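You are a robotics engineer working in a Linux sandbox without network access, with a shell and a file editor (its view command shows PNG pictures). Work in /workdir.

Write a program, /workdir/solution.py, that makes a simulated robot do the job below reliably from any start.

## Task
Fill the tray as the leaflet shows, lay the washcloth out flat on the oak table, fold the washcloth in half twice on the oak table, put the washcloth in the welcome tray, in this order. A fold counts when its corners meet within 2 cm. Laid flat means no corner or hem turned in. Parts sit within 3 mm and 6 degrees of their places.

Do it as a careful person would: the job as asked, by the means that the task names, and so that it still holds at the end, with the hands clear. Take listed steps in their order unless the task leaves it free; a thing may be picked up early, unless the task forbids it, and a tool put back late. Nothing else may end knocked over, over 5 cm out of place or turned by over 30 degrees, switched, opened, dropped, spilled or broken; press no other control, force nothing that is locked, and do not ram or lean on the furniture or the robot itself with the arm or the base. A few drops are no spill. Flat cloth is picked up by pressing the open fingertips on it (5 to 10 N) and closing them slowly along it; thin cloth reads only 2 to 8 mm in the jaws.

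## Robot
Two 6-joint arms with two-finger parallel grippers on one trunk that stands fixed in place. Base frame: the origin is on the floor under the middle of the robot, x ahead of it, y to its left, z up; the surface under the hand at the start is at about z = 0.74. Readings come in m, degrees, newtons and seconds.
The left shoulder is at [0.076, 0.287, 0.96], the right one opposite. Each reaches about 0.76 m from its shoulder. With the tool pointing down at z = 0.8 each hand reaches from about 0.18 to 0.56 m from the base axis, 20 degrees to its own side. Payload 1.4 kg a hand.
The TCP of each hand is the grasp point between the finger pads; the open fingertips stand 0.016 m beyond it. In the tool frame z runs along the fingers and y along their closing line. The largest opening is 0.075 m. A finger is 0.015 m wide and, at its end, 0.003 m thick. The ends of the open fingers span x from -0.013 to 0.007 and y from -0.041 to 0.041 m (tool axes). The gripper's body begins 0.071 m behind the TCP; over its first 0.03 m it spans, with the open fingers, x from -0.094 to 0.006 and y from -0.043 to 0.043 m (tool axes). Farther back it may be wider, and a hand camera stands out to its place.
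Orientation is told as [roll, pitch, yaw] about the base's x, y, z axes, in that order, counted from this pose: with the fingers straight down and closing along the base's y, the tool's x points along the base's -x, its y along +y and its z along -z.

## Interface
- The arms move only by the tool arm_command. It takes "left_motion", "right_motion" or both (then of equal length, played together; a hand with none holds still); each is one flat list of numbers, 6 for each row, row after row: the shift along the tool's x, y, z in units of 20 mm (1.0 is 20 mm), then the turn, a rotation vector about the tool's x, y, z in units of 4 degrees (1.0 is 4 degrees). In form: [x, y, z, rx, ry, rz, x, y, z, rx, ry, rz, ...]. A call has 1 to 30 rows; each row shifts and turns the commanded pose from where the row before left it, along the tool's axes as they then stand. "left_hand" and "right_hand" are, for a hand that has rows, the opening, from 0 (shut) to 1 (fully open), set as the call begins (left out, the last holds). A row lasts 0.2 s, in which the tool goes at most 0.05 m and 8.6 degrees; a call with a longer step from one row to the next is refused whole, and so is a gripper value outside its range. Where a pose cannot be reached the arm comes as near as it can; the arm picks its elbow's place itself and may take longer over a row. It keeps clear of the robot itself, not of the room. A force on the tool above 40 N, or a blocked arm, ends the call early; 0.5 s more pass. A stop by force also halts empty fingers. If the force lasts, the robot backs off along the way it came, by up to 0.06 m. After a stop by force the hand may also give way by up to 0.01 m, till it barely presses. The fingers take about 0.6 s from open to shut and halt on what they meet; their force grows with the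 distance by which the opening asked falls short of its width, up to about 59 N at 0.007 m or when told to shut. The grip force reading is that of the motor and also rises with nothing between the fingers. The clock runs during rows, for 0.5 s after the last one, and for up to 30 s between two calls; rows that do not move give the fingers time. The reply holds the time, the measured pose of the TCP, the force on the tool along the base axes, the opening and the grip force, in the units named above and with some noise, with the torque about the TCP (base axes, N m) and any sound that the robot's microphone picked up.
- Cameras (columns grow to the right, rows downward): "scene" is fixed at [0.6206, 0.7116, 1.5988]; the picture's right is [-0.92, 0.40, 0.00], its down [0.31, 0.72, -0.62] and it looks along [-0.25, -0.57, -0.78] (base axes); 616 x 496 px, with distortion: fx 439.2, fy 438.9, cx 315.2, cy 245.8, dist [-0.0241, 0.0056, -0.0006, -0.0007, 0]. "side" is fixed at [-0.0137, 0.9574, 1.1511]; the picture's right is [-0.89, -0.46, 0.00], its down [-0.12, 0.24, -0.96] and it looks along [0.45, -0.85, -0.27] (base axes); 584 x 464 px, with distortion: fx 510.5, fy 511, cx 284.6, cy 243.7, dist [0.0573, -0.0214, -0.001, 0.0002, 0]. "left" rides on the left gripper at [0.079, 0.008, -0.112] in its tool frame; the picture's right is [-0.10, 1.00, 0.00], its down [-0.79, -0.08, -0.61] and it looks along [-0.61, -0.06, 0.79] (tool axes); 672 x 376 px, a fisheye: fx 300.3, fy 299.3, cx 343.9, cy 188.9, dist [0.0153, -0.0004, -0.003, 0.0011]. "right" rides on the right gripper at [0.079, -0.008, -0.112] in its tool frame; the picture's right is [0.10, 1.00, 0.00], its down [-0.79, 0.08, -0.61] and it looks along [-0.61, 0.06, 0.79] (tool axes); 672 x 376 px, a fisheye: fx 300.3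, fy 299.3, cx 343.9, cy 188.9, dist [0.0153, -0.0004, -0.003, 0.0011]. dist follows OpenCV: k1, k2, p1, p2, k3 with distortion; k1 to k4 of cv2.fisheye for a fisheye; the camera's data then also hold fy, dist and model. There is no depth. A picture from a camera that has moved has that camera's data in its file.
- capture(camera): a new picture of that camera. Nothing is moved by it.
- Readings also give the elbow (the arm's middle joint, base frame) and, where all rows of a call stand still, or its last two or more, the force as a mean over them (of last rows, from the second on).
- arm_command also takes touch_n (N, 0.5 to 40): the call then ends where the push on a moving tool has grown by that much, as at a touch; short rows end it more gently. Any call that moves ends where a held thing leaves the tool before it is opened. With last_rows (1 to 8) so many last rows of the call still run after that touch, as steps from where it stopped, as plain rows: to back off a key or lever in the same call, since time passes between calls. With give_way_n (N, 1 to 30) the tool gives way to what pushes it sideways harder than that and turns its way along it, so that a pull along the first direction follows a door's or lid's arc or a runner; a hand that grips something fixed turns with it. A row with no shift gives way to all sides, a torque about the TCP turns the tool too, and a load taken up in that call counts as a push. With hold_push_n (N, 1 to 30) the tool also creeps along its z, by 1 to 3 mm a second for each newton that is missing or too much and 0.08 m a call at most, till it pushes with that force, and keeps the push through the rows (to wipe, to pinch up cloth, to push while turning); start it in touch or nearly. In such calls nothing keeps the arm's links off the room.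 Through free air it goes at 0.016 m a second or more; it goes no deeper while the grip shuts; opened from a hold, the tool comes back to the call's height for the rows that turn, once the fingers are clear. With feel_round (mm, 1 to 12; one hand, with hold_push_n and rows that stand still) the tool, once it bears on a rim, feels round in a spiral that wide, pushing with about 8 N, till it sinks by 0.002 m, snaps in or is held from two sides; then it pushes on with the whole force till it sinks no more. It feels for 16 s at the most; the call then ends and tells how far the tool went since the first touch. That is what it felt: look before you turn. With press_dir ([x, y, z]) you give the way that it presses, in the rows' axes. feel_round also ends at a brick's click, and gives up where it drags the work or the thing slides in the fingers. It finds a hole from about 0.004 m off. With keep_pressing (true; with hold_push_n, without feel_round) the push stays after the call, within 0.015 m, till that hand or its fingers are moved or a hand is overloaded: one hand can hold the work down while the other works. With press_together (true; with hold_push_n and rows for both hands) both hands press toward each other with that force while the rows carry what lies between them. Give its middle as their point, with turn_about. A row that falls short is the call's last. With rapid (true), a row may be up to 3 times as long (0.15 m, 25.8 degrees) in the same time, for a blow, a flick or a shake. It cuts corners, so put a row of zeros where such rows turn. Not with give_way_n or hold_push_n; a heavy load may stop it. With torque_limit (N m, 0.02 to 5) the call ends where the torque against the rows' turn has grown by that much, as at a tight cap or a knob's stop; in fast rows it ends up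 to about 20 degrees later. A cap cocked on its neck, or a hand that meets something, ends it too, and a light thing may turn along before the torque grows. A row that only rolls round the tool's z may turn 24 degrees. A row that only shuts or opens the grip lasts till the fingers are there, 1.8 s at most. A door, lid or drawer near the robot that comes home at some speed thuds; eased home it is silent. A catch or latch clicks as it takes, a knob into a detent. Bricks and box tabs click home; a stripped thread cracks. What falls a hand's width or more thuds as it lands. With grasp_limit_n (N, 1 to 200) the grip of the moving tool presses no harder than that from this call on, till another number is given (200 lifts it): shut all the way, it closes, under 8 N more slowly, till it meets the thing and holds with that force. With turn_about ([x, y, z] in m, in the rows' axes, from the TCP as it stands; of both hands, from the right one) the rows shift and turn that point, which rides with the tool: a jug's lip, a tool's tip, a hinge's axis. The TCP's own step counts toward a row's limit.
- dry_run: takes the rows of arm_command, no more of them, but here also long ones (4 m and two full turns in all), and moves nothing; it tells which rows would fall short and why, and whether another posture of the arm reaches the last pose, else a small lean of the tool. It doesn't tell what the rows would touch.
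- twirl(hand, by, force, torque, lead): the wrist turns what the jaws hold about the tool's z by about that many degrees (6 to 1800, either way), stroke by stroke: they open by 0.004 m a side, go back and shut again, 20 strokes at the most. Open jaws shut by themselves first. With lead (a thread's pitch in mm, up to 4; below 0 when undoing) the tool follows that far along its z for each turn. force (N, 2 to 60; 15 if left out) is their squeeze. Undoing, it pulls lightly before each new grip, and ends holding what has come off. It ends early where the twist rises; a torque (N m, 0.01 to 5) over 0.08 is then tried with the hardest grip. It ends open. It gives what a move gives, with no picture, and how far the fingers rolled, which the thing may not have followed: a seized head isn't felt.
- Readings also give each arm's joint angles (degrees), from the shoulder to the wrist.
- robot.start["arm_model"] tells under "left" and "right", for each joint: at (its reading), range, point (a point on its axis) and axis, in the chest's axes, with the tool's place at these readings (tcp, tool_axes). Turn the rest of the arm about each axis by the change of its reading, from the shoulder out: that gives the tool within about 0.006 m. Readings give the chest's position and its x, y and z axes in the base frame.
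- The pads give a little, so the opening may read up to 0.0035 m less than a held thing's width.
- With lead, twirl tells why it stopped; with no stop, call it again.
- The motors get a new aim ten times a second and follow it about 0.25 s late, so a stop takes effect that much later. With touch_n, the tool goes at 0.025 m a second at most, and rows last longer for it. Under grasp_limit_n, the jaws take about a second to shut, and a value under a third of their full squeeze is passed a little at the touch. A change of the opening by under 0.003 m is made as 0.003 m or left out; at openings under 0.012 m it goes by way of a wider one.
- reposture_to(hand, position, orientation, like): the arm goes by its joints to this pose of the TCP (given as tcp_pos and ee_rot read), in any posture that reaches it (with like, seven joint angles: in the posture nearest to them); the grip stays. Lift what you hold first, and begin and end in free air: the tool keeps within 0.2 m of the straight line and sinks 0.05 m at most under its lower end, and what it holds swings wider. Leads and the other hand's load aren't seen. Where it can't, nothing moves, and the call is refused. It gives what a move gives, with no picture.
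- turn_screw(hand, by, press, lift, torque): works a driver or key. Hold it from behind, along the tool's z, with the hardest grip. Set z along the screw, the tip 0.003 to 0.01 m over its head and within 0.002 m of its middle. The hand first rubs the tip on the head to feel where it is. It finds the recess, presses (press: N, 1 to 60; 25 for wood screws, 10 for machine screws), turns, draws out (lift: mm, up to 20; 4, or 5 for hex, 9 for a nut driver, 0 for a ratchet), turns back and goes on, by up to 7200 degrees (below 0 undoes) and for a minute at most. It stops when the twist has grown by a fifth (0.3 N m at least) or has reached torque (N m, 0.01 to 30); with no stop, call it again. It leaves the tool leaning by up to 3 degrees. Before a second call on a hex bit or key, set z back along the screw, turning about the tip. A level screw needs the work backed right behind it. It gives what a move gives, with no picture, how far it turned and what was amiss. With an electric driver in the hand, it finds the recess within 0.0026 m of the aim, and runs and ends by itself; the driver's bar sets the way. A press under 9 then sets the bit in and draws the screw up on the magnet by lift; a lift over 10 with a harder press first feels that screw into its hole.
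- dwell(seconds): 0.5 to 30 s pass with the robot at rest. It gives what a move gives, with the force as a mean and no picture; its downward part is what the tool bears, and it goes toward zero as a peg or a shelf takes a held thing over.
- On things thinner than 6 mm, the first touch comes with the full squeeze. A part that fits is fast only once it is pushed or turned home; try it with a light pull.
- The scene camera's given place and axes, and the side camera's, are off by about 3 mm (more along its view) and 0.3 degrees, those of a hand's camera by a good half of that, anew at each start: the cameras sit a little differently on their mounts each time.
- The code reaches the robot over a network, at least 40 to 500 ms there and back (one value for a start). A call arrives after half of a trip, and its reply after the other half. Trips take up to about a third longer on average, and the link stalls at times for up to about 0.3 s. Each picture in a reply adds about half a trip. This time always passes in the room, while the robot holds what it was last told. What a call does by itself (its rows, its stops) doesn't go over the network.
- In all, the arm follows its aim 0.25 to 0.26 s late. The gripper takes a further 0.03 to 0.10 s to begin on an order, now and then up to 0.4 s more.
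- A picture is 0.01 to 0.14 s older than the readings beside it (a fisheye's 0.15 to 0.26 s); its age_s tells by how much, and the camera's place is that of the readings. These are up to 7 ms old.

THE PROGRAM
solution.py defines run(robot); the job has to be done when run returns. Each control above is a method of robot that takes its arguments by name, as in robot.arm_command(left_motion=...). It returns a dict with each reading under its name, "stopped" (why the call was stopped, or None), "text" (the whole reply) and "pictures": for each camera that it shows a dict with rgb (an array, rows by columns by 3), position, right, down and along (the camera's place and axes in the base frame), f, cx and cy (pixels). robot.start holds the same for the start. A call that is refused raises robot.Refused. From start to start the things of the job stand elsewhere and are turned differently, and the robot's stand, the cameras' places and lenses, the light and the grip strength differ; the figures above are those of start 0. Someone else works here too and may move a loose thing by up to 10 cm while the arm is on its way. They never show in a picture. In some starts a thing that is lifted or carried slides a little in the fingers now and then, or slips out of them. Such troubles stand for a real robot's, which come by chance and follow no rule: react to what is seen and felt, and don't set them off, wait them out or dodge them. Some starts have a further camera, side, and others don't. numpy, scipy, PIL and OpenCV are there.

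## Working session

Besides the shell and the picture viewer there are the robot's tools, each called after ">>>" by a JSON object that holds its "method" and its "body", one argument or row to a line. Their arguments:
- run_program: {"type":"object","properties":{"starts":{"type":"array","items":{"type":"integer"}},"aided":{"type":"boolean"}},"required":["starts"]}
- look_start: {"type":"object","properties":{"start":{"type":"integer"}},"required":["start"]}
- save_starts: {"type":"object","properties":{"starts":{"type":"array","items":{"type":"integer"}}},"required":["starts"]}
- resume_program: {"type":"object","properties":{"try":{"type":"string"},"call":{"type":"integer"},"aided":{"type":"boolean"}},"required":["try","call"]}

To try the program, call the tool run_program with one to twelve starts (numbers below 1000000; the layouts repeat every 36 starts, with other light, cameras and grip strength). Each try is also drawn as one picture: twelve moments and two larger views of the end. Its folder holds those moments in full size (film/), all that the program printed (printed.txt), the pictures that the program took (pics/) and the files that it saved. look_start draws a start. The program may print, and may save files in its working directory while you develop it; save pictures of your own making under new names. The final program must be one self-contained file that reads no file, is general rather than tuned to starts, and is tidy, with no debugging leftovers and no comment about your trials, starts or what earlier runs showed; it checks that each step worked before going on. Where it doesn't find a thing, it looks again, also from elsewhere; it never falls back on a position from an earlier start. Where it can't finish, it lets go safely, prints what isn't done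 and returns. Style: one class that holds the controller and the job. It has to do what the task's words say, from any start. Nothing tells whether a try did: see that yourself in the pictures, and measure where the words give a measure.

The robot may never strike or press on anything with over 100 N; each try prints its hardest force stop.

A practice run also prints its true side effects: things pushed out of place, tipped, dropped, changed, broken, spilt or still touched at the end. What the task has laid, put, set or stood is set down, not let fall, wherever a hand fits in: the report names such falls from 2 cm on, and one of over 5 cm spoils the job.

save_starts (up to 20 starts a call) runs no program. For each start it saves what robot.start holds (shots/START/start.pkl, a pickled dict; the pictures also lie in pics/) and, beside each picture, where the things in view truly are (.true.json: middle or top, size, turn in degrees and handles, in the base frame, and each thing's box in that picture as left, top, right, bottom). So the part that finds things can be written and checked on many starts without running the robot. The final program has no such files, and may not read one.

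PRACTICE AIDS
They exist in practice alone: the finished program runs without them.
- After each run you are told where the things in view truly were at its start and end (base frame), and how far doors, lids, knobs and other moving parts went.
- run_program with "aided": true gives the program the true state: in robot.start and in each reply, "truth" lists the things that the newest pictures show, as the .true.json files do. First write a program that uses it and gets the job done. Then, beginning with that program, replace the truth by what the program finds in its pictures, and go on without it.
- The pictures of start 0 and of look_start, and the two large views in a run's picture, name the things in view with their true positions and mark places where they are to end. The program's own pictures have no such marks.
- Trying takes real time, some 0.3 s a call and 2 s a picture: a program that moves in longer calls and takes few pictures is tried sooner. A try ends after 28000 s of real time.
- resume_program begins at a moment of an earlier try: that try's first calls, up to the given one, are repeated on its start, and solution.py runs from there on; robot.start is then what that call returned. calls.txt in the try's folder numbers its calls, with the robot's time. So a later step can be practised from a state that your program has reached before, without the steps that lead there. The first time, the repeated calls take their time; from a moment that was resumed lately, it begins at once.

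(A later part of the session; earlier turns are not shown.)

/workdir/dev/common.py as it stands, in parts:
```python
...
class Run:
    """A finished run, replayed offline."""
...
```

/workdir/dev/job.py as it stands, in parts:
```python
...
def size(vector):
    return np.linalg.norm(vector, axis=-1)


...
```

```bash
cd /workdir/dev; cat src/i_job.py; cat src/b_arm.py
```

```text
    # ------------------------------------------------------------------ the job

    def see_block(self):
        """The flower block as it now stands; None if it is nowhere to be seen."""
        if "block" in self.things:
            view = self.observe(HANDS, self.patch(self.middle("block"), 0.05), 0.25, 20)
            if view and self.track(view, "block"):
                return self.things["block"]
        with contextlib.suppress(RuntimeError):
            self.search("block")
        return self.things.get("block")

    def move_block(self, places, axes):
        """See to it that the flower block stands on one of these spots, turned as given."""
        for _ in range(self.patience // 2 if len(places) else 0):
            block = self.see_block()
            if block is None:
                break
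            turned = min((block["axes"] @ turn(k * np.pi / 2 * UP) for k in range(4)), key=lambda option: size(twist(option @ axes.T)))
            self.note("block", block["place"], turned)
            self.say("block", (block["place"] - places[size(places - block["place"]).argmin()]) * 1000, np.degrees(twist(turned @ axes.T)[2]))
            if size(places - block["place"]).min() < 0.025 and size(twist(turned @ axes.T)) < np.radians(15):
                return
            plan = self.plan("block", [(place, axes, 0) for place in places])
            if plan is None:
                break
            with self.attempt(self.recover):
                if self.take(plan):
                    self.set_down(plan)
        raise RuntimeError("the flower block is not where it should be")

    def set_block_aside(self):
        """Take the flower block to a free spot by the tray, having noted where it belongs."""
        self.home = self.home or self.things["block"]
        spots = self.tray_points([[0.21, 0.04, 0], [0.21, -0.04, 0], [0.1, -0.165, 0], [0, -0.165, 0], [-0.1, -0.165, 0]])
        self.move_block(spots[self.gap(spots, ["block"]) > 0.045], self.home["axes"])

    def unblock(self, name):
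        """Set the flower block aside, once only, if it stands close by a part; False if it does not."""
        if self.home or not self.see_block() or size((self.middle("block") - self.middle(name))[:2]) > 0.09:
            return False
        self.set_block_aside()
        return True

    def clear_site(self):
        """Note where the flower block stands, and set it aside if the cloth needs its place."""
        block = self.see_block()
        self.home = self.home or block
        if block and block["place"][0] - self.site[0] < CLOTH / 2 + 0.033 and abs(block["place"][1] - self.site[1]) < CLOTH / 2 + 0.06:
            self.set_block_aside()

    def put_block_back(self):
        if self.home:
            self.move_block(self.home["place"][None], self.home["axes"])

    def stand_clear(self):
        for hand in HANDS:
            self.park(hand)

    def work(self):
        """Do the steps in their order; after one that fails, let go, tidy up and tell what is left."""
        steps = [("filling the tray", self.fill_tray), ("making room for the washcloth", self.clear_site),
                 ("flattening and folding the washcloth", self.fold_twice), ("putting it in the tray", self.stow),
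                 ("seeing to the flower block", self.put_block_back), ("checking the tray", self.check_tray), ("standing clear", self.stand_clear)]
        for k, (_, step) in enumerate(steps):
            try:
                step()
            except MISHAPS as trouble:
                for remedy in (self.recover if self.load or k < 2 else self.abandon_cloth, self.put_block_back, self.recover, self.stand_clear):
                    with contextlib.suppress(*MISHAPS):
                        remedy()
                print(f"Stopped, as {trouble}. Not done:", ", ".join(name for name, _ in steps[k:]))
                return
        print("The tray is filled and holds the folded washcloth.")


def run(robot):
    Housekeeper(robot).work()

    # ------------------------------------------------------------------ kinematics

    def read_arm(self, hand):
        """Link lengths and joint ranges from the robot's description of an arm."""
        model = self.robot.start["arm_model"][hand]
        chest = np.array(self.robot.start["chest position"])
        at = np.radians(model["at"])[JOINTS]
        point = np.array(model["point"])[JOINTS] + chest
        roll_axis = unit(model["axis"][6])
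        wrist = point[5] + roll_axis * ((point[4] - point[5]) @ roll_axis)
        forearm = point[3] - point[2]
        return dict(
            side=1 if hand == "right" else -1, range=np.radians(model["range"])[JOINTS],
            base=spot(point[0], point[1, 2]), lead=size(point[1, :2] - point[0, :2]),
            upper=size(point[2] - point[1]), fore=size(forearm), link=size(wrist - point[3]),
            kink=at[1] + at[2] - np.arctan2(size(forearm[:2]), forearm[2]),
            wrist=np.array(model["tool_axes"]) @ (wrist - chest - model["tcp"]))

    def read_mount(self, hand):
        """Place and axes of a hand's camera in its tool frame."""
        picture = self.robot.start["pictures"][hand]
        place, axes = self.reading(hand)
        return axes.T @ (picture["position"] - place), axes.T @ self.given_axes(picture)

    def reading(self, hand):
        roll, pitch, yaw = self.now[hand + "_ee_rot"]
        return np.array(self.now[hand + "_tcp_pos"]), facing(yaw, pitch, roll)

    def chain(self, hand, q):
        """Tool place, tool axes and the points shoulder, elbow, forearm's end and wrist."""
        arm = self.arm[hand]
        q = np.moveaxis(np.asarray(q), -1, 0)[..., None]
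        swing = np.degrees(arm["side"] * q[0, ..., 0])
        out, across = toward(swing), toward(swing + 90)
        slope = q[1] + q[2] + q[3]
        shoulder = arm["base"] + arm["lead"] * out
        elbow = shoulder + arm["upper"] * (np.sin(q[1]) * out + np.cos(q[1]) * UP)
        bend = q[1] + q[2] - arm["kink"]
        end = elbow + arm["fore"] * (np.sin(bend) * out + np.cos(bend) * UP)
        link = np.sin(slope) * out + np.cos(slope) * UP
        back = np.cos(slope) * out - np.sin(slope) * UP
        lean, roll = arm["side"] * (np.pi / 2 - q[4]), arm["side"] * q[5]
        beside = np.cos(lean) * across - np.sin(lean) * link
        axes = np.stack([np.cos(roll) * back + np.sin(roll) * beside, np.cos(roll) * beside - np.sin(roll) * back,
                         np.cos(lean) * link + np.sin(lean) * across], -1)
        wrist = end + arm["link"] * link
        return wrist - axes @ arm["wrist"], axes, (shoulder, elbow, end, wrist), (out, across, back)

    def solve(self, hand, place, axes):
        """Joint angles for tool poses; the elbow is left straight where a pose is too far."""
        arm = self.arm[hand]
        reach = place + axes @ arm["wrist"] - arm["base"]
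        swing = np.arctan2(reach[..., 1], reach[..., 0])
        out, across = toward(np.degrees(swing)), toward(np.degrees(swing) + 90)
        along = axes[..., 2]
        slope = np.arctan2((along * out).sum(-1), along[..., 2]) % (2 * np.pi)
        r = size(reach[..., :2]) - arm["lead"] - arm["link"] * np.sin(slope)
        z = reach[..., 2] - arm["link"] * np.cos(slope)
        upper, fore = arm["upper"], arm["fore"]
        bend = np.arccos(np.clip((r * r + z * z - upper ** 2 - fore ** 2) / (2 * upper * fore), -1, 1))
        lift = np.arctan2(r, z) - np.arctan2(fore * np.sin(bend), upper + fore * np.cos(bend))
        ahead = np.sin(slope)[..., None] * UP - np.cos(slope)[..., None] * out
        lean = np.arcsin(np.clip((along * across).sum(-1), -1, 1))
        roll = np.arctan2((axes[..., 1] * ahead).sum(-1), -(axes[..., 0] * ahead).sum(-1))
        side = arm["side"]
        return np.stack([side * swing, lift, bend + arm["kink"], slope - lift - bend - arm["kink"],
                         np.pi / 2 - side * lean, side * roll], -1)

    def slack(self, hand, q):
        """Degrees to the nearest joint limit or to a straight elbow."""
        arm = self.arm[hand]
        room = np.minimum(q - arm["range"][:, 0], arm["range"][:, 1] - q).min(-1)
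        return np.degrees(np.minimum(room, (q[..., 2] - arm["kink"] - 0.1) / 2))

    def within_range(self, hand, q):
        low, high = self.arm[hand]["range"].T
        return np.clip(q, np.maximum(low + 0.005, np.where(np.arange(6) == 2, self.arm[hand]["kink"] + 0.11, -9)), high - 0.005)

    def give(self, hand, q, flaw):
        """How far each joint truly stands from its reading."""
        place, axes, (shoulder, elbow, end, wrist), (out, across, back) = self.chain(hand, q)
        grip = place + axes @ [-0.035, 0, -0.1]
        masses = [(1.47, (shoulder + elbow) / 2), (0.98, (elbow + end) / 2), (0.87, (end + 3 * wrist) / 4), (0.75, grip)]
        load = [9.8 * sum(m * ((c - pivot) * out).sum(-1) for m, c in masses[k:])
                for k, pivot in enumerate((shoulder, elbow, end))]
        load.append(self.arm[hand]["side"] * (back * np.cross(grip - wrist, -7.35 * UP)).sum(-1))
        load = np.stack(load, -1)
        error = np.zeros(np.shape(q)) + flaw[:6]
        error[..., 1:5] += flaw[6:10] * load
        error[..., 3:5] += flaw[10:12] * np.tanh(load[..., 2:] / 0.05)
        return error

    def true_pose(self, hand, q, flaw=None):
        """Where the tool truly is at these joint readings."""
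        flaw = self.flaw[hand] if flaw is None else flaw
        place, axes = self.chain(hand, q + self.give(hand, q, flaw))[:2]
        base, tilt = self.arm[hand]["base"], turn([flaw[15], flaw[16], 0])
        return (place + axes @ flaw[17:20] - base) @ tilt.T + base + flaw[12:15], tilt @ axes @ turn(flaw[20:23])

    def joints_for(self, hand, place, axes):
        """Joint readings at which the tool truly has this pose."""
        flaw = self.flaw[hand]
        base, tilt = self.arm[hand]["base"], turn([flaw[15], flaw[16], 0])
        axes = tilt.T @ axes @ turn(flaw[20:23]).T
        q = self.solve(hand, (place - base - flaw[12:15]) @ tilt + base - axes @ flaw[17:20], axes)
        readings = q - self.give(hand, q - flaw[:6], flaw)
        straight = q[..., 2] < self.arm[hand]["kink"] + 0.02
        readings[..., 2] = np.where(straight, self.arm[hand]["kink"], readings[..., 2])
        return readings

    def joints(self, hand):
        return self.solve(hand, *self.reading(hand))

    def pose(self, hand):
        """True pose of the tool now."""
        return self.true_pose(hand, self.joints(hand))

    def goal(self, hand):
        """True pose that the tool is commanded to."""
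        return self.true_pose(hand, self.solve(hand, *self.aim[hand]))

    def width(self, hand):
        return self.now[hand + "_gripper_width"]

    # ------------------------------------------------------------------ motion

    @contextlib.contextmanager
    def attempt(self, remedy):
        """A piece of work after whose failure the remedy is applied, so that it can be tried again."""
        try:
            yield
        except MISHAPS as trouble:
            self.say("TROUBLE", trouble)
            for _ in range(2):
                with contextlib.suppress(*MISHAPS):
                    return remedy()

    @contextlib.contextmanager
    def at_work(self, hands):
        """A while in which these hands stay where they are, and neither make way nor go to look."""
        self.busy = set(hands)
        try:
            yield
        finally:
            self.busy = set()

    @staticmethod
    def strides(places, axes, step, degrees):
        """How many rows of this length and turn it takes from each pose to the next."""
        spins = np.degrees(size(twist(axes[1:] @ axes[:-1].transpose(0, 2, 1))))
        return np.maximum(size(np.diff(places, axis=0)) / step, spins / degrees)

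    @staticmethod
    def resample(marks, stations, track, **options):
        return np.stack([np.interp(marks, stations, column, **options) for column in track.T], 1)

    def play(self, tracks, grip=None, **options):
        """Run joint tracks of one or both hands as rows; returns why it stopped early, if it did."""
        count, strides, poses = max(len(track) for track in tracks.values()), [], {}
        tracks = {hand: np.vstack([self.solve(hand, *self.aim[hand]), track] + [track[-1]] * (count - len(track))) for hand, track in tracks.items()}
        for hand, track in tracks.items():
            self.last_moved = hand
            if self.slack(hand, track[-1]) < 0:
                raise RuntimeError(f"a pose is beyond the {hand} arm")
            strides.append(self.strides(*self.chain(hand, track)[:2], 0.046, 8))
        marks = np.concatenate([k + np.linspace(0, 1, int(stride) + 2)[1:] for k, stride in enumerate(np.max(strides, 0))])
        for hand, track in tracks.items():
            poses[hand] = list(zip(*self.chain(hand, self.resample(marks, np.arange(count + 1), track))[:2]))
        for hand, width in (grip or {}).items():
            options[hand + "_hand"] = float(np.clip(width / JAW, 0, 1))
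        for first in range(0, len(marks), 30):
            aim = dict(self.aim)
            for hand in tracks:
                rows = []
                for place, axes in poses[hand][first:first + 30]:
                    was, old = aim[hand]
                    rows += [*(old.T @ (place - was) / 0.02), *(np.degrees(twist(old.T @ axes)) / 4)]
                    aim[hand] = place, axes
                options[hand + "_motion"] = [round(float(value), 5) for value in rows]
            try:
                self.now, self.aim = self.robot.arm_command(**options), aim
            except self.robot.Refused as refusal:
                raise RuntimeError(f"a move was refused: {refusal}") from refusal
            short = {key.split()[0]: text for key, text in self.now.items() if "out of reach" in key}
            why = self.now["stopped"] or min(short.values(), default=None)
            if why:
                for hand in HANDS if self.now["stopped"] else tracks:
                    self.adrift.add(hand)
                    self.aim[hand] = self.reading(hand) if self.now["stopped"] else poses[hand][first + int(why.split()[1]) - 1]
                    if hand in short and "other arm" not in short[hand]:
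                        self.shunned[hand].append(self.solve(hand, *self.aim[hand]))
                return why
        return None

    def anchor(self, hand):
        """In free air, command a hand anew to where it stands if its command is in doubt, as after a stop of either arm."""
        if hand in self.adrift or size(self.aim[hand][0] - self.reading(hand)[0]) > 0.007:
            place, turned, joints = (self.now[hand + key] for key in ("_tcp_pos", "_ee_rot", "_joint angles"))
            self.aim[hand] = self.reading(hand)
            with contextlib.suppress(self.robot.Refused):
                self.now = self.robot.reposture_to(hand=hand, position=list(place), orientation=list(turned), like=list(joints))
                self.adrift.discard(hand)

    def lines(self, paths, step, stray):
        """Joint tracks that take one or both tools, in step, on straight lines through true poses, or within stray of them."""
        was = {hand: self.goal(hand) for hand in paths}
        tracks = {hand: [] for hand in paths}
        for leg in zip(*paths.values()):
            shifts = {hand: (np.asarray(place, float) - was[hand][0], twist(was[hand][1].T @ (was[hand][1] if axes is None else axes)))
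                      for hand, (place, axes) in zip(paths, leg)}
            count = max(max(size(shift) / step, np.degrees(size(spin)) / min(7.5, 400 * step)) for shift, spin in shifts.values())
            share = np.linspace(0, 1, int(count) + 2)[1:, None]
            for hand, (shift, spin) in shifts.items():
                places, turns = was[hand][0] + share * shift, was[hand][1] @ turn(share * spin)
                tracks[hand].append(self.within_range(hand, self.joints_for(hand, places, turns)))
                if size(self.true_pose(hand, tracks[hand][-1])[0] - places).max() > stray:
                    raise RuntimeError(f"a straight move is beyond the {hand} arm")
                was[hand] = places[-1], turns[-1]
        return {hand: np.concatenate(track) for hand, track in tracks.items()}

    def glide(self, paths, step=0.03, grip=None, rest=0, stray=0.012, **options):
        """Straight moves of one or both tools through lists of true poses."""
        tracks = self.lines(paths, step, stray)
        for hand, track in tracks.items():
            tracks[hand] = np.concatenate([track] + [track[-1:]] * rest)
        return self.play(tracks, None if grip is None else dict.fromkeys(paths, grip), **options)

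    def move(self, hand, place, axes=None, step=0.03, **options):
        return self.glide({hand: [(place, axes)]}, step, **options)

    def hold_still(self, hands, rows=1, width=None, **options):
        """Rows without a move, for the jaws or for pressing."""
        tracks = {hand: np.array([self.within_range(hand, self.solve(hand, *self.aim[hand]))] * rows) for hand in hands}
        return self.play(tracks, None if width is None else dict.fromkeys(hands, width), **options)

    def settle(self, hand, place, axes, within=0.0007, tries=5):
        """Shift the command until the tool is read to be at a place in spite of the joints' friction."""
        for _ in range(tries):
            miss = place - self.pose(hand)[0]
            if size(miss[:2]) < within and abs(miss[2]) < 2.5 * within:
                return
            aim = self.goal(hand)[0]
            if size(aim + miss - place) > 0.012:
                return
            self.steer(hand, [(aim + 0.4 * miss, axes), (aim + 0.8 * miss, axes)])

    def steer(self, hand, path, step=0.03, **options):
        """Straight moves of one tool, which nothing is expected to stop."""
        why = self.glide({hand: path}, step, **options)
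        if why:
            raise RuntimeError(f"the {hand} arm was stopped: {why}")
```

```bash
cd /workdir/dev; sed -n 222,243p src/g_parts.py; cat t134.py; cat runs/075_start409/notes.txt 2>/dev/null | head -0; ls /workdir; ls /workdir/runs | tail -15
```

```text
        def dead_end(middle, axes):
            """From 0 to 1: how hard the part would be to seat from a pose."""
            key = (*middle, *np.round(6 * axes[:, long]), abs(axes[2, 2]) > 0.9)
            if key not in tried:
                onward = self.plan_to_seat(name, earlier, laid(middle, axes))
                tried[key] = 1.0 if onward is None else ramp(onward["cost"], 3, 5)
            return tried[key]

        for x, y in itertools.product((-0.09, -0.045), (-0.045, 0.045, -0.155)):
            middle = self.tray_points([x, y, BAY_FLOOR * (y > -0.1)])
            if self.gap(middle, [name]) < 0.045:
                continue
            out = heading(middle - self.arm["right"]["base"])
            for axes, yaw in itertools.product(attitudes, range(0, 360, 15)):
                before, axes, after = (turn(np.radians(yaw + off) * UP) @ axes for off in (-15, 0, 15))
                cost = abs(wrap(heading(axes[:, long]) - out - 90, 180)) / 15 * (axes[2, long] < 0.9)
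                cost += 3 * (axes[2, 2] < 0.9 and name != "flower") + 5 * size(middle[:2] - self.arm["right"]["base"][:2]) + 3 * (y < -0.1)
                targets.append((*laid(middle, axes), cost, 5 * dead_end(middle, axes) + 2 * dead_end(middle, before) + 2 * dead_end(middle, after)))
        plan = self.plan(name, [(place, axes, cost + snag) for place, axes, cost, snag in targets]) if targets else None
        return plan and dict(plan, cost=plan["cost"] - targets[plan["target"]][3])

from common import *
import job as jb, sys, time, itertools
from job import *
R=Run(sys.argv[1]); H=R.H; v=R.view(int(sys.argv[2])); name=sys.argv[3]
print('tray',H.tray, {k:t['place'] for k,t in H.things.items()})
now=H.things[name]['axes']; print('heading',heading(now[:,2]), H.tray_local(H.middle(name)))
for o in ORDER[:ORDER.index(name)]: H.note(o,*H.seat(o))
part=PARTS[name]
local = np.concatenate([part["mesh"].reshape(-1, 3)] + [part["crown"]] * (name == "flower"))
ax=0 if part['square'] else 2
now=turn(-np.radians(heading(now[:,ax]))*UP)@now
t=time.time()
print(' '*22,' '.join('%4d'%y for y in range(-180,180,15)))
for x,y in itertools.product((-0.09,-0.045),(-0.045,0.045,-0.155)):
    middle=H.tray_points([x,y,BAY_FLOOR*(y>-.1)]); row=[]
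    for yaw in range(-180,180,15):
        axes=turn(np.radians(yaw)*UP)@now; pts=local@axes.T
        H.note(name,middle-spot((pts.max(0)+pts.min(0))/2,pts[:,2].min()),axes)
        p=H.plan_to_seat(name); row.append('   .' if p is None else '%3.1f%s'%(min(p['cost'],9.9),p['hand'][0]))
    print('%6.3f %6.3f out %4d'%(x,y,heading(middle-H.arm['right']['base'])),' '.join(row))
print(time.time()-t)
dev
pics
runs
shots
solution.py
start0
v
073_start375
073_start380
073_start392
075_start382
075_start384
075_start386
075_start387
075_start388
075_start396
075_start408
075_start409
075_start410
075_start412
075_start413
075_start415
```

```bash
cd /workdir/dev; cat src/a_head.py; cat src/d_plan.py src/e_reach.py
```

```text
"""Fill the welcome tray as its leaflet shows, then flatten, fold and stow the washcloth."""
import contextlib
import itertools

import cv2
import numpy as np
from scipy import ndimage, optimize
from scipy.spatial.transform import Rotation

HANDS = ("left", "right")
OTHER = {"left": "right", "right": "left"}
JOINTS = [0, 1, 3, 4, 5, 6]          # the six real joints among the seven readings
STIFFNESS = np.array([80.0, 80, 80, 10, 10, 10])  # of the joints, N m per radian
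RUN_UP = np.radians([1, 1.6, 1.8, -3.4, 1, 1])     # how far they all turn on the last stretch to an exact pose
UP = np.array([0.0, 0.0, 1.0])
TABLE = 0.74                         # height of the table top
CLUTTER = 0.085                      # nothing loose on it stands higher
JAW = 0.075                          # largest opening
PLATE = (0.16, 0.433, 0.861)         # front, half width and top of the plate that carries the arms
TIP = 0.016                          # fingertips beyond the TCP
RELEASE = 0.004                      # how far each finger opens to let a part go
VASE_HEIGHT = 0.048
GLOSS = 0.002                        # by how much the vase's mirroring wall makes it seem farther in the jaws
CLOTH = 0.297                        # side of the washcloth
STEP = 0.002                         # fineness of its outlines
MARKED = 0.5                         # how much a mark stands out from its rim at the least, as a logarithm
MISHAPS = (RuntimeError, ValueError, cv2.error)  # what ends a piece of work, but not the program
SURE, FAIR = 0.5, 0.3                # how well an outline has to match when found and when followed

# The tray, in its own frame: origin under its middle, x toward the row of holes.
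TRAY_HALF = (0.150, 0.105)
TRAY_TOP = 0.022
BAY = (-0.047, 0.0965, 0.0987)       # x of the middle, half sizes
BAY_FLOOR = 0.006
RECESS = (0.0746, 0.0169, 0.0267)
HOLE_X, HOLE_R = 0.122, 0.0151
HOLE_Y = (0.0700, 0.0231, -0.0238, -0.0701)

# What an arm's readings may be off by: joint zeros, give under gravity, play, base and hand offsets.
FLAW_MEAN = np.r_[np.zeros(6), 0.001, 0.0003, 0.012, 0.012, 0.002, 0.001, 0, 0, -0.005, 0, -0.014, np.zeros(6)]
FLAW_SPREAD = np.r_[0.015, 0.015, 0.015, 0.045, 0.035, 0.04, 0.0003, 0.0005, 0.006, 0.006, 0.002, 0.001,
                    0.012, 0.005, 0.004, 0.005, 0.007, 0.0015, 0.0015, 0.002, 0.003, 0.003, 0.003]

# The hand's shape in its tool frame: points on a finger (y from its pad) and balls (x, y, z, radius).
FINGER = np.array([[0, 0, 0.016], [0, 0.003, 0.016], [0.007, 0.004, 0.009], [-0.013, 0.003, 0.007], [0.008, 0, -0.005],
                   [0.008, 0.007, -0.02], [-0.012, 0.006, -0.01], [-0.033, 0.005, -0.02], [-0.033, 0, -0.02],
                   [0.009, 0.016, -0.043], [-0.02, 0.01, -0.04], [-0.05, 0.008, -0.043], [0.01, 0.026, -0.066],
                   [-0.04, 0.02, -0.066], [-0.088, 0.005, -0.06]])
BALLS = np.array([[x, y, -0.089, 0.02] for x in (-0.076, -0.044, -0.012) for y in (-0.025, 0, 0.025)]
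                 + [[-0.044, 0, -0.13, 0.035], [-0.044, 0, -0.17, 0.042], [0.01, 0, -0.125, 0.012],
                    [0.045, 0, -0.125, 0.012], [0.09, 0, -0.122, 0.025]])
GUARD = 0.004 + np.repeat([0, 0.027, 0.01, 0, -0.008], [30, 9, 2, 3, 5])  # what the robot keeps between these and its body


def turn(vector):
    """Rotation matrix (or matrices) of a rotation vector in radians."""
    return Rotation.from_rotvec(vector).as_matrix()


def twist(matrix):
    """Rotation vector of a rotation matrix."""
    return Rotation.from_matrix(matrix).as_rotvec()


def facing(yaw, pitch=0.0, roll=0.0):
    """Tool axes for angles in degrees; a pitch below zero points the fingers forward."""
    angles = np.stack(np.broadcast_arrays(roll, pitch, yaw), -1)
    return Rotation.from_euler("xyz", angles, degrees=True).as_matrix() * [-1, 1, -1]


def unit(vector):
    vector = np.asarray(vector, float)
    return vector / (np.linalg.norm(vector, axis=-1, keepdims=True) + 1e-12)


def size(vector):
    return np.linalg.norm(vector, axis=-1)


def heading(vector):
    """Direction of a vector in the table's plane, in degrees."""
    return np.degrees(np.arctan2(vector[1], vector[0]))


def toward(degrees):
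    """Level unit vector of a heading."""
    angle = np.radians(degrees)
    return np.stack([np.cos(angle), np.sin(angle), 0 * angle], -1)


def wrap(degrees, period=360):
    return (degrees + period / 2) % period - period / 2


def spot(xy, z):
    return np.array([xy[0], xy[1], z])


def ramp(value, low, high):
    return np.clip((value - low) / (high - low), 0, 1)


def enclosed(outline):
    """Area inside a level outline, above zero if it runs counterclockwise."""
    x, y = outline[:, 0], outline[:, 1]
    return (x @ np.roll(y, -1) - y @ np.roll(x, -1)) / 2


def shape(profile, balls, grip, square=False, crown=None, mark=None):
    """A mesh of stacked rings from rows (z, half length, half width, tinted up to the next row), all in mm.

    balls cover the part; grip is the height at which it is held; crown is the radius and the heights of an
    untinted head that may hide the rest; mark is the height and radius of a round spot on top, and the tint it lacks.
    """
    rows = np.concatenate([np.linspace(a, [*b[:3], a[3]], int(size(np.subtract(a, b)[:3]) / 6) + 1, endpoint=False)
                           for a, b in zip(profile, profile[1:])] + [profile[-1:]])
    circle = toward(np.arange(32) * 11.25)
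    ring = np.clip(circle * 2 ** 0.5, -1, 1) if square else circle
    mesh = ring * rows[:, None, [1, 2, 0]] + rows[:, :1, None] * UP
    head = None if crown is None else np.concatenate([circle * crown[0] + z * UP for z in crown[1:]]) / 1000
    return dict(mesh=mesh / 1000, tinted=rows[:-1, 3] > 0, balls=np.array(balls) / 1000, grip=grip / 1000,
                crown=head, square=square, mark=mark and (mark[0] / 1000, mark[1] / 1000, mark[2]))


FLASK = shape([(0, 0, 0, 1), (0, 14.5, 14.5, 1), (0.6, 15, 15, 1), (22.4, 15, 15, 0), (47, 15, 15, 1), (56, 15, 15, 1),
               (61, 12.8, 12.8, 1), (64, 9.5, 9.5, 0)],
              [(0, 0, 12, 15), (0, 0, 30, 15), (0, 0, 48, 15), (0, 0, 69, 10)], 48, crown=(9.5, 64, 78))
VASE = shape([(0, 0, 0, 1), (0, 12.5, 12.5, 1), (2.5, 15, 15, 1), (48, 15, 15, 1), (48, 0, 0, 1)],
             [(0, 0, 12, 15), (0, 0, 34, 15)], 37, mark=(48, 4.8, 2))
FLOWER = shape([(0, 0, 0, 1), (0, 2.5, 2.5, 1), (51, 2.5, 2.5, 1), (54, 5.5, 5.5, 1), (62, 5.5, 5.5, 0)],
               [(0, 0, 5, 4), (0, 0, 20, 4), (0, 0, 35, 4), (0, 0, 60, 20)], 64, crown=(18, 62, 66), mark=(64.5, 3.1, 1))
SOAP = shape([(0, 0, 0, 1), (0, 23.5, 13.5, 1), (2.5, 25.7, 15.7, 1), (21.5, 25.7, 15.7, 1), (24, 23.5, 13.5, 1), (24, 0, 0, 1)],
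             [(-11, 0, 8, 18), (11, 0, 8, 18)], 17, square=True)
BLOCK = shape([(0, 0, 0, 1), (0, 22, 22, 1), (28, 22, 22, 1), (28, 0, 0, 1)],
              [(x, y, 14, 14) for x in (-10, 10) for y in (-10, 10)], 20, square=True, mark=(28, 3, 2))

# Each part with the mix of redness, blueness and brightness that sets it off, and its seat in the tray.
PARTS = {
    "yellow flask": dict(FLASK, mix=(-0.5, -1, 0), seat=(HOLE_X, HOLE_Y[0], BAY_FLOOR), rim=TRAY_TOP),
    "pink flask": dict(FLASK, mix=(1, 1, 0), seat=(HOLE_X, HOLE_Y[1], BAY_FLOOR), rim=TRAY_TOP),
    "blue flask": dict(FLASK, mix=(-1, 0.6, -0.2), seat=(HOLE_X, HOLE_Y[2], BAY_FLOOR), rim=TRAY_TOP),
    "vase": dict(VASE, mix=(-0.8, 0, -0.6), seat=(HOLE_X, HOLE_Y[3], BAY_FLOOR), rim=TRAY_TOP),
    "flower": dict(FLOWER, mix=(-1, -0.4, 0), seat=(HOLE_X, HOLE_Y[3], BAY_FLOOR + 0.012), rim=BAY_FLOOR + VASE_HEIGHT),
    "soap": dict(SOAP, mix=(-1.5, -1, 0), seat=(RECESS[0], 0, 0.012), rim=TRAY_TOP),
    "block": dict(BLOCK, mix=None),
}
ORDER = [name for name, part in PARTS.items() if "seat" in part]


class Housekeeper:
    """Controller of the two arms, their sight, and the job."""

    def __init__(self, robot):
        self.robot = robot
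        self.now = robot.start
        self.arm = {h: self.read_arm(h) for h in HANDS}
        self.flaw = {h: FLAW_MEAN.copy() for h in HANDS}
        self.aim = {h: self.reading(h) for h in HANDS}
        self.mount = {h: self.read_mount(h) for h in HANDS}
        self.dice = np.random.default_rng(0)
        self.last_moved = None
        self.busy = set()
        self.adrift = set()
        self.shunned = {hand: [] for hand in HANDS}
        self.backdrop = 1.0
        self.tray = None
        self.sightings = []
        self.things = {}
        self.oak = {}
        self.seated = []
        self.load = None
        self.clues = []
        self.blind = []
        self.edge = self.site = self.home = None
        self.folded = False
        self.doubled = []
        self.patience = 12

    # ------------------------------------------------------------------ keeping clear

    def body(self, hand, q, width):
        """Centres and radii of balls that cover the hand and the arm at these joint readings."""
        place, axes = self.true_pose(hand, q)
        shoulder, elbow, end, wrist = self.chain(hand, q)[2]
        finger = FINGER + [0, width / 2, 0]
        local = np.concatenate([finger, finger * [1, -1, 1], BALLS[:, :3]])
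        points = place[..., None, :] + local @ np.swapaxes(axes, -1, -2)
        links = np.stack([elbow + share * (end - elbow) for share in (0, 0.25, 0.5, 0.75, 1)], -2)
        return np.concatenate([points, links], -2), np.r_[np.zeros(2 * len(finger)), BALLS[:, 3], np.full(5, 0.045)]

    def ground(self, points):
        """Distance from points to the table and the tray."""
        height = points[..., 2] - TABLE
        if self.tray is None:
            return height
        local = self.tray_local(points)
        solid = np.maximum((abs(local[..., :2]) - TRAY_HALF).max(-1), height - TRAY_TOP)
        bay = np.maximum((abs(local[..., :2] - (BAY[0], 0)) - BAY[1:]).max(-1), BAY_FLOOR - height)
        return np.minimum(height, np.maximum(solid, -bay))

    def gap(self, points, skip=()):
        """Distance from points to the things that are known to stand on the table."""
        gaps = np.ones(points.shape[:-1])
        for name, thing in self.things.items():
            for x, y, radius, top in thing["posts"] * (name not in skip):
                gaps = np.minimum(gaps, np.maximum(np.hypot(points[..., 0] - x, points[..., 1] - y) - radius, points[..., 2] - top))
        return gaps

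    def trunk(self, hand, q, points, other):
        """Distance from the points of an arm's body to the robot's plate and pole and to both upper arms, the other in this posture."""
        x, y, z = np.moveaxis(points, -1, 0)
        beyond = np.stack([x, abs(y), z], -1) - PLATE
        gaps = np.minimum(size(np.clip(beyond, 0, None)) + np.minimum(beyond.max(-1), 0), np.hypot(x, y) - 0.01)
        own = self.upper_arm(hand, q, points)
        own[..., -5:] = 1
        return np.minimum(np.minimum(gaps, own), self.upper_arm(OTHER[hand], other, points) - 0.035)

    def upper_arm(self, hand, q, points):
        """Distance from points to an arm's base and upper arm."""
        shoulder, elbow = (joint[..., None, :] for joint in self.chain(hand, q)[2][:2])
        along = np.clip(((points - shoulder) * unit(elbow - shoulder)).sum(-1, keepdims=True), 0, self.arm[hand]["upper"])
        base = self.arm[hand]["base"]
        return np.minimum(size(points - shoulder - along * unit(elbow - shoulder)) - 0.035,
                          np.maximum(size(points[..., :2] - base[:2]) - 0.06, points[..., 2] - base[2] - 0.02))

    def room(self, hand, q, width=None, skip=(), low=False):
        """Free distance round an arm at these joint readings; below zero where it touches or cannot go.

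        Unless low, it has to keep above everything that may stand on the table.
        """
        points, radii = self.body(hand, q, self.width(hand) if width is None else width)
        if low:
            ground = self.ground(points)
            gaps = np.where((radii == 0) & (ground > 0), 1, ground)
        else:
            gaps = points[..., 2] - TABLE - CLUTTER
        gaps = np.minimum(gaps, self.gap(points, skip))
        gaps = np.minimum(gaps, self.backdrop + 0.25 * (points[..., 2] - TABLE) - points[..., 0])
        other = OTHER[hand]
        posture = self.rest(other) if "arm" in skip else self.joints(other)
        room = (np.minimum(gaps, self.trunk(hand, q, points, posture) - GUARD) - radii).min(-1)
        if "arm" not in skip:
            room = np.minimum(room, self.apart((points, radii), self.body(other, posture, self.width(other))) - 0.05)
        for shunned in self.shunned[hand]:
            room = np.minimum(room, np.where(abs(q - shunned)[..., :5].max(-1) < 0.1, -0.001, 1))
        return np.minimum(room, (self.slack(hand, q) - 1.5) / 100)

    @staticmethod
    def apart(one, other):
        """Least distance between two bodies."""
        coarse = np.r_[1, 9, 16, 24, 30, 32, 36, 38:49]
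        spans = size(one[0][..., coarse, None, :] - other[0][..., None, coarse, :])
        return (spans - one[1][coarse, None] - other[1][coarse]).min((-1, -2))

    def route(self, hand, goal, step=0.04, below=0.0, skip=()):
        """A free joint track to a posture, arching over what is in the way; None if there is none."""
        start = self.solve(hand, *self.aim[hand])
        share = np.linspace(0, 1, 41)[:, None]
        arch = np.sin(np.pi * share) ** 0.7
        for rise, fold, swing in itertools.product((0, 0.12, 0.25, 0.4, 0.6), (0, -0.3, 0.3), (0, -0.4)):
            track = start + share * (goal - start) + arch * [swing, -rise, fold, 0, 0, 0]
            room = self.room(hand, track, skip=skip)
            place, axes = self.true_pose(hand, track)
            if below:
                room = np.minimum(room, place[:, 2] - below - TABLE - CLUTTER + 0.01)
            if room[-1] > -0.005 and room.min() >= min(0.02, room[0] - 0.002, room[-1] - 0.002):
                rows = np.r_[0, np.cumsum(self.strides(place, axes, step, min(7.5, 250 * step)) + 1e-6)]
                return self.resample(np.linspace(0, rows[-1], int(rows[-1]) + 2)[1:], rows, track)
        return None

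    def travel(self, hand, goal, grip=None, **options):
        """Take an arm to a posture through free air; the other one makes way unless it is at work."""
        self.anchor(hand)
        track = self.route(hand, goal, **options)
        if track is None and OTHER[hand] not in self.busy:
            self.park(OTHER[hand])
            track = self.route(hand, goal, **options)
        if track is None:
            raise RuntimeError(f"no free way for the {hand} arm")
        if self.play({hand: track}, None if grip is None else {hand: grip}):
            raise RuntimeError(f"the {hand} arm was stopped on its way")

    def rest(self, hand):
        """The posture in which an arm is out of the way."""
        side = self.arm[hand]["side"]
        return self.solve(hand, np.array([0.25, -0.5 * side, 1.02]), facing(-45 * side, -10))

    def park(self, hand):
        """Take an arm out of the way; the other one goes first if it bars the way and is free."""
        for arm in 4 * ([hand] + [OTHER[hand]] * (OTHER[hand] not in self.busy)):
            if np.allclose(self.joints(hand), self.rest(hand), atol=0.1):
                return
            self.anchor(arm)
            track = self.route(arm, self.rest(arm))
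            if track is None or self.play({arm: track}):
                self.step_aside(arm)
        raise RuntimeError(f"the {hand} arm cannot get out of the way")

    def step_aside(self, hand):
        """Take a hand a little up and away from the other one and from the ends of its reach."""
        place, tool = self.goal(hand)
        place = place + [0.015 * np.sign(0.4 - place[0]), -0.03 * self.arm[hand]["side"], 0.015]
        self.move(hand, place, self.eased(hand, place, tool), stray=0.06)

    # ------------------------------------------------------------------ choosing where to look from

    def vantage(self, hand, points, distance, slant, unlike, differ, count=2500):
        """A posture whose camera shows the points from about this far and this many degrees off the vertical.

        unlike holds earlier views to differ from, by a chord of directions. Returns its cost, the posture and the share of the points shown.
        """
        points = np.asarray(points, float).reshape(-1, 3)
        middle, dice = points.mean(0), self.dice
        offset, facing_axes = self.mount[hand]
        lens = dict(self.robot.start["pictures"][hand], place=np.zeros(3), axes=np.eye(3))
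        free = cv2.erode(np.pad(self.free_pixels(hand, JAW).astype(np.uint8), 1), np.ones((25, 25), np.uint8))[1:-1, 1:-1]
        pixels = dice.permutation(np.argwhere(free[::4, ::4]))[:count, ::-1] * 4.0
        out = heading(middle - self.arm[hand]["base"])
        tilt = facing(out, dice.uniform(-60, 25, count), dice.uniform(-35, 35, count))
        axes = tilt @ turn(dice.uniform(-2, 2, count)[:, None] * UP)
        sight = ((axes @ facing_axes) @ self.rays(lens, pixels)[..., None])[..., 0]
        far = dice.uniform(0.85, 1.5, count)
        q = self.joints_for(hand, middle - sight * (distance * far)[:, None] - axes @ offset, axes)
        cost = abs(np.degrees(np.arccos(-sight[:, 2])) - slant) / 40 + abs(np.log(far)) * 1.5
        cost += abs(q - self.joints(hand)).max(1) * 0.1
        for view in unlike:
            cost += np.clip(1 - size(sight - unit(middle - view["place"])) / differ, 0, 1) * differ / 0.6
            if view["camera"] == hand:
                cost += 0.5 * np.clip(1 - abs(q[:, 5] - view["q"][5]), 0, 1)
        usable = self.slack(hand, q) > 4
        if not usable.any():
            return np.inf, None, 0.0
        q, cost = q[usable], cost[usable]
        place, axes = self.camera_pose(hand, *self.true_pose(hand, q))
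        shown = self.sample(free, self.project(dict(lens, place=place[:, None], axes=axes), points)).mean(1)
        cost += 4 * (1 - shown)
        order = np.argsort(cost)[:300]
        line = middle + unit(place[order] - middle)[:, None] * np.arange(0.04, 0.2, 0.015)[:, None]
        blocked = self.gap(line)
        if OTHER[hand] in self.busy:
            balls, radii = self.body(OTHER[hand], self.joints(OTHER[hand]), self.width(OTHER[hand]))
            blocked = np.minimum(blocked, (size(line[..., None, :] - balls) - radii).min(-1))
        cost[order] += 1.5 * ramp(blocked.min(1), 0.015, 0)
        order = order[self.room(hand, q[order], JAW, skip=["arm"] * (OTHER[hand] not in self.busy)) > 0.02]
        order = order[np.argsort(cost[order])]
        return (cost[order[0]], q[order[0]], shown[order[0]]) if len(order) else (np.inf, None, 0.0)

    def observe(self, hands, points, distance, slant=0.0, unlike=(), differ=0.6):
        """Take the better placed of these hands to where its camera shows the points, and look; None if neither can."""
        for _ in range(3):
            options = {hand: self.vantage(hand, points, distance, slant, unlike, differ) for hand in hands if hand not in self.busy}
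            hand = min(options, key=lambda hand: options[hand][0] + 0.2 * (hand != self.last_moved))
            _, q, shown = options[hand]
            if shown < 0.3:
                break
            try:
                if OTHER[hand] not in self.busy:
                    self.park(OTHER[hand])
                self.travel(hand, q, JAW)
                return self.look(hand)
            except RuntimeError:
                self.shunned[hand].append(q)
        return None

    @staticmethod
    def patch(middle, half, z=TABLE):
        """Points that span a level square or rectangle."""
        return spot(middle, z) + np.array(list(itertools.product((-1, 0, 1), (-1, 0, 1), [0]))) * spot(np.ones(2) * half, 0)

    def find_tray(self):
        """Rough pose of the tray, from the first pictures or else from a look round."""
        views = [self.view_of(name, picture) for name, picture in self.robot.start["pictures"].items() if name != "side"]
        self.tray = self.spot_tray(*views)
        for hand, y in (("right", -0.25), ("left", 0.1), ("right", -0.45)):
            if self.tray is None:
                view = self.observe([hand], self.patch((0.45, y), 0.2), 0.45, 15)
                self.tray = view and self.spot_tray(view)
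        if self.tray is None:
            raise RuntimeError("the tray is not to be seen")

    def get_bearings(self):
        """Look at the tray from many postures of each arm, to learn where it is and how the arms err."""
        self.find_tray()
        self.backdrop = self.tray[0] + 0.34
        views = []
        for hand in ("right", "left"):
            fitted = []
            for attempt in range(12):
                outline = self.tray_points([[x, y, TRAY_TOP] for x in (-0.14, 0, 0.14) for y in (-0.1, 0, 0.1)])
                view = self.observe([hand], outline, (0.3, 0.22)[attempt % 2], (20, 35, 10)[attempt % 3], fitted)
                if view is None:
                    continue
                if not self.sightings:
                    rough = self.spot_tray(view)
                    self.tray = self.tray if rough is None else rough
                if self.learn_from(view, 3 if fitted else 7) is not None:
                    self.calibrate()
                    fitted.append(view)
                if len(fitted) == 6:
                    break
            else:
                raise RuntimeError(f"the {hand} camera cannot make out the tray")
            views += fitted
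        return [self.view_of(view["camera"], view) for view in views]

    def eased(self, hand, place, axes, width=0.02, skip=("arm",)):
        """The least tilt of these tool axes with which a hand is comfortable at a place."""
        tilts = np.array([lean * toward(way) for lean in range(0, 76, 5) for way in range(0, 360, 30)])
        options = turn(np.radians(tilts)) @ axes
        q = self.joints_for(hand, np.asarray(place, float), options)
        room = self.room(hand, q, width, skip, low=True)
        cost = size(tilts) + 4 * np.clip(10 - self.slack(hand, q), 0, None) + 15 * ramp(room, 0.015, 0.005) + 1000 * (room < 0.005)
        return options[cost.argmin()]

    def bearing(self, hand, q, force):
        """Joint aims with which the tool, held up at these readings, pushes with this force."""
        tips = [place + TIP * axes[..., 2] for place, axes, *_ in (self.chain(hand, q), self.chain(hand, q + 1e-4 * np.eye(6)))]
        return q + (tips[1] - tips[0]) @ force / 1e-4 / STIFFNESS
```

```bash
cd /workdir/dev; grep -n "" ../runs/075_start409/notes.txt | sed -n 1,200p | grep -iE "soap|TROUBLE|rake" | cut -c1-200 | head -50; python3 seq.py 075_start409 250 330 | cut -c1-200
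```

```text
77:[250 t=419] plan soap True right 1.61 pitch -39.99 yaw 0.07152
78:[252 t=421]   track soap True [ 1.4 -0.9  0. ] err [ 3.9 -3.   0.1]
79:[254 t=423]   track soap True [ 0.6 -0.3  0. ] err [ 4.5 -3.2  0.1]
80:[262 t=434] TROUBLE the right arm was stopped on its way
81:[262 t=434] search soap
82:[267 t=440] inspect soap 0.4142 [-0.3597 -5.5159  1.9102] 2.179
84:[269 t=448] rake soap right 0.05064 [ 0.4896 -0.2252  0.7843] [-0.0696 -0.0076  0.    ]
86:[275 t=470] search soap
87:[279 t=477] inspect soap 0 [  0.4506   1.0866 -10.9666] 0.7645
88:[283 t=484] plan soap False right 4.598 pitch -25 yaw -81.88
89:[285 t=497]   track soap True [-1.3  2.5  0. ] err [-1.9 -2.1  1.9]
90:[287 t=498]   track soap True [0.4 0.1 0. ] err [-1.2 -1.8  1.9]
92:[303 t=517]   track soap True [-1.  -0.8  0. ] err [-2.2 -4.6 -0.2]
93:[303 t=517] plan soap False left 4.69 pitch -40 yaw -63.2
94:[307 t=535]   track soap True [1.3 0.  0. ] err [-0.9 -4.6 -0.2]
95:[309 t=537]   track soap True [ 0.5 -1.5  0. ] err [-0.5 -6.  -0.2]
97:[326 t=555]   track soap True [3.1 0.5 0. ] err [ 2.4 -5.1 -0.2]
98:[326 t=555] plan soap False left 4.583 pitch -25 yaw -60.83
99:[328 t=569]   track soap True [-1.2  3.8  0. ] err [ 1.2 -1.3 -0.2]
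100:[330 t=570]   track soap True [ 0.1 -3.6  0. ] err [ 1.3 -5.  -0.2]
102:[347 t=588]   track soap True [1.3 0.7 0. ] err [ 0.9 -4.9 -0.2]
103:[347 t=588] plan soap False left 4.629 pitch -25 yaw -60.16
104:[349 t=601]   track soap True [-0.9 -0.1  0. ] err [ 0.1 -5.  -0.2]
105:[351 t=602]   track soap True [ 0.4 -0.2  0. ] err [ 0.5 -5.2 -0.2]
107:[369 t=620]   track soap True [ 1.1 -0.6  0. ] err [ 2.2 -7.5 -0.2]
108:[369 t=620] plan soap False left 4.754 pitch -25 yaw -58.37
109:[371 t=630]   track soap True [-2.2  3.5  0. ] err [ 0.1 -4.1 -0.2]
110:[373 t=632]   track soap True [ 1.8 -1.6  0. ] err [ 1.8 -5.6 -0.2]
112:[390 t=649]   track soap True [-0.5  1.4  0. ] err [ 0.1 -5.7 -0.2]
113:[390 t=649] plan soap False left 4.819 pitch -25 yaw -57.46
114:[392 t=660]   track soap True [-0.2  0.7  0. ] err [-0.1 -5.  -0.2]
115:[394 t=661]   track soap True [ 2.2 -2.   0. ] err [ 2.1 -7.  -0.2]
117:[410 t=678]   track soap True [0.2 1.  0. ] err [ 1.9 -6.8 -0.2]Traceback (most recent call last):
  File "/workdir/dev/seq.py", line 30, in <module>
    save('a.png',grid(tiles(a[1],*map(int,a[2:4])),5))
                 ~~~~^^^^^^^^^^^^^^^^^^^^^^^^^^^^^^^^
  File "/workdir/dev/common.py", line 12, in grid
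    h=max(i.shape[0] for i in ims); w=max(i.shape[1] for i in ims)
ValueError: max() iterable argument is empty
```

```bash
cd /workdir/dev; cat common.py | head -70; cat t130.py; sed -n 255,268p ../runs/075_start409/calls.txt | cut -c1-260
```

```text
import pickle, json, numpy as np, cv2, glob, os
def start(i): return pickle.load(open(f'/workdir/shots/{i}/start.pkl','rb'))
def truth(i):
    d={}
    for f in sorted(glob.glob(f'/workdir/shots/{i}/pics/*.true.json')):
        for t in json.load(open(f))['things']:
            k=t['name']+(' top' if 'top' in t else '')
            d.setdefault(k,t)
    return d
def save(name,rgb): cv2.imwrite('/workdir/v/'+name,cv2.cvtColor(np.ascontiguousarray(rgb).astype(np.uint8),cv2.COLOR_RGB2BGR))
def grid(ims,cols):
    h=max(i.shape[0] for i in ims); w=max(i.shape[1] for i in ims)
    rows=(len(ims)+cols-1)//cols
    g=np.zeros((rows*h,cols*w,3),np.uint8)
    for k,i in enumerate(ims):
        if i.ndim==2: i=np.dstack([i]*3)
        g[k//cols*h:k//cols*h+i.shape[0],k%cols*w:k%cols*w+i.shape[1]]=i
    return g
def label(im,s,p=(4,16)):
    im=np.ascontiguousarray(im).copy()
    cv2.putText(im,str(s),p,cv2.FONT_HERSHEY_SIMPLEX,0.55,(0,0,0),3);cv2.putText(im,str(s),p,cv2.FONT_HERSHEY_SIMPLEX,0.55,(255,255,0),1);return im
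def pic(run,name):
    b=f'/workdir/runs/{run}/pics/{name}'
    d=json.load(open(b+'.json'))
    for k in ('position','right','down','along','dist'): d[k]=np.array(d[k],float)
    d['rgb']=cv2.cvtColor(cv2.imread(b+'.png'),cv2.COLOR_BGR2RGB)
    return d
def picnames(run,cam=''):
    return sorted(os.path.basename(f)[:-4] for f in glob.glob(f'/workdir/runs/{run}/pics/*{cam}.png'))
class Fake:
    def __init__(s,st): s.start=st
def job(i):
    import job as jb
    return jb.Housekeeper(Fake(start(i)))
np.set_printoptions(linewidth=200,suppress=True,precision=3)
class Run:
    """A finished run, replayed offline."""
    def __init__(s,name):
        import job as jb
        if not os.path.isdir(f'/workdir/runs/{name}'): name=os.path.basename(sorted(glob.glob(f'/workdir/runs/{name}*'))[-1])
        s.name=name; d=pickle.load(open(f'/workdir/runs/{name}/log.pkl','rb')); s.log=d['log']; s.state=d['state']
        s.H=jb.Housekeeper(Fake(d['start'])); s.H.__dict__.update({k:v for k,v in d['state'].items() if k in ('flaw','tray','things','sightings','arm','mount','backdrop')})
        caps=[e for e in s.log if e['kind']=='capture']
        names=sorted(picnames(name),key=lambda n:int(n.split('_')[0]))
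        for e,n in zip(caps[::-1],names[::-1]): e['file']=n
        s.looks=[e for e in caps if 'camera' in e]
        T=[t for t in d['start'].get('truth') or [] if t['name']=='welcome tray' and 'top' in t]
        s.true_tray=np.array(T[0]['top'][:2])+[.047,0] if T else None
    def own(s,p,tray=None):
        if s.true_tray is None: s.true_tray=np.array(truth(int(s.name.split('start')[1].split('_')[0])%36)['welcome tray top']['top'][:2])+[.047,0]
        return s.H.tray_points(np.array(p,float)-[*s.true_tray,.74],tray)
    def view(s,e,final=False):
        if isinstance(e,int): e=[x for x in s.looks if x['n']<=e][-1]
        p=pic(s.name,e['file']); assert e['file'].endswith(e['camera']); p.setdefault('model','pinhole')
        if e['width'] is not None: p['width']=e['width']
        s.H.flaw=s.state['flaw'] if final else e['flaw']
        if 'mind' in e: s.H.__dict__.update(__import__('copy').deepcopy(e['mind']))
        v=s.H.view_of(e['camera'],p); v['n']=e['n']; v['tag']=e['tag']; v['truth']=e['truth']; return v
    def views(s,f=lambda e:True,final=False): return [s.view(e,final) for e in s.looks if f(e)]
def mark(H,v,pts,col=(255,255,0),im=None,r=3,k=1):
    im=v['rgb'].copy() if im is None else im
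    for p in H.project(v,np.array(pts,float).reshape(-1,3)): cv2.circle(im,(int((p[0]+.5)*k),int((p[1]+.5)*k)),r,col,1)
    return im
def ortho(H,v,c,half,cell,z=0.742):
    g=H.level_grid((c[0]-half,c[1]-half),(c[0]+half-1e-9,c[1]+half-1e-9),z,cell)[::-1,::-1]
    px=H.project(v,g); im=H.sample(v['rgb'],px)*np.where(H.sample(v['free'],px)>.99,1,.3)[...,None]
    return np.ascontiguousarray(im.clip(0,255).astype(np.uint8))
def opix(p,c,half,cell): return (int((c[1]+half-p[1])/cell),int((c[0]+half-p[0])/cell))
def fix_corners(R):
    """recompute the reports' corners with the tray's pose as it was after the calibration"""
from common import *
import sys
R=Run(sys.argv[1]); ns=list(map(int,sys.argv[2].split(',')))
ims=[]
for n in ns:
    v=R.view(n); ims.append(label(v['rgb'],f"{v['n']} {v['camera']} {v['tag']}"))
save('a.png',grid(ims,2))
255 424.4 s arm_command
256 425.4 s arm_command
257 427.0 s arm_command
258 427.1 s capture
259 428.4 s arm_command
260 429.8 s arm_command
261 430.6 s reposture_to
262 434.4 s arm_command
263 435.2 s reposture_to
264 436.5 s arm_command
265 436.6 s capture
266 440.2 s arm_command
267 440.3 s capture
268 447.6 s arm_command
```

```bash
cd /workdir/dev; cat > t150.py <<'E'
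from common import *
import sys
R=Run(sys.argv[1]); lo,hi=int(sys.argv[2]),int(sys.argv[3])
for e in R.log:
    if lo<=e['n']<=hi:
        print({k:(np.round(v,3) if isinstance(v,(np.ndarray,list,float)) and np.size(v)<8 and k not in('truth',) else (v if isinstance(v,(str,int,type(None))) else '..')) for k,v in e.items()})
E
python3 t150.py 075_start409 260 263 | cut -c1-900; python3 t130.py 075_start409 258,265,269,283,303,326
```

```text
{'n': 260, 'kind': 'arm_command', 'args': '..', 'truth': '..', 'reply': '..', 'mind': '..', 'tag': 'take soap', 'aim': '..', 'pose': '..'}
{'n': 261, 'kind': 'reposture_to', 'args': '..', 'truth': '..', 'reply': '..'}
{'n': 262, 'kind': 'arm_command', 'args': '..', 'truth': '..', 'reply': '..', 'mind': '..', 'tag': 'seat soap', 'aim': '..', 'pose': '..'}
{'n': 263, 'kind': 'reposture_to', 'args': '..', 'truth': '..', 'reply': '..'}
```

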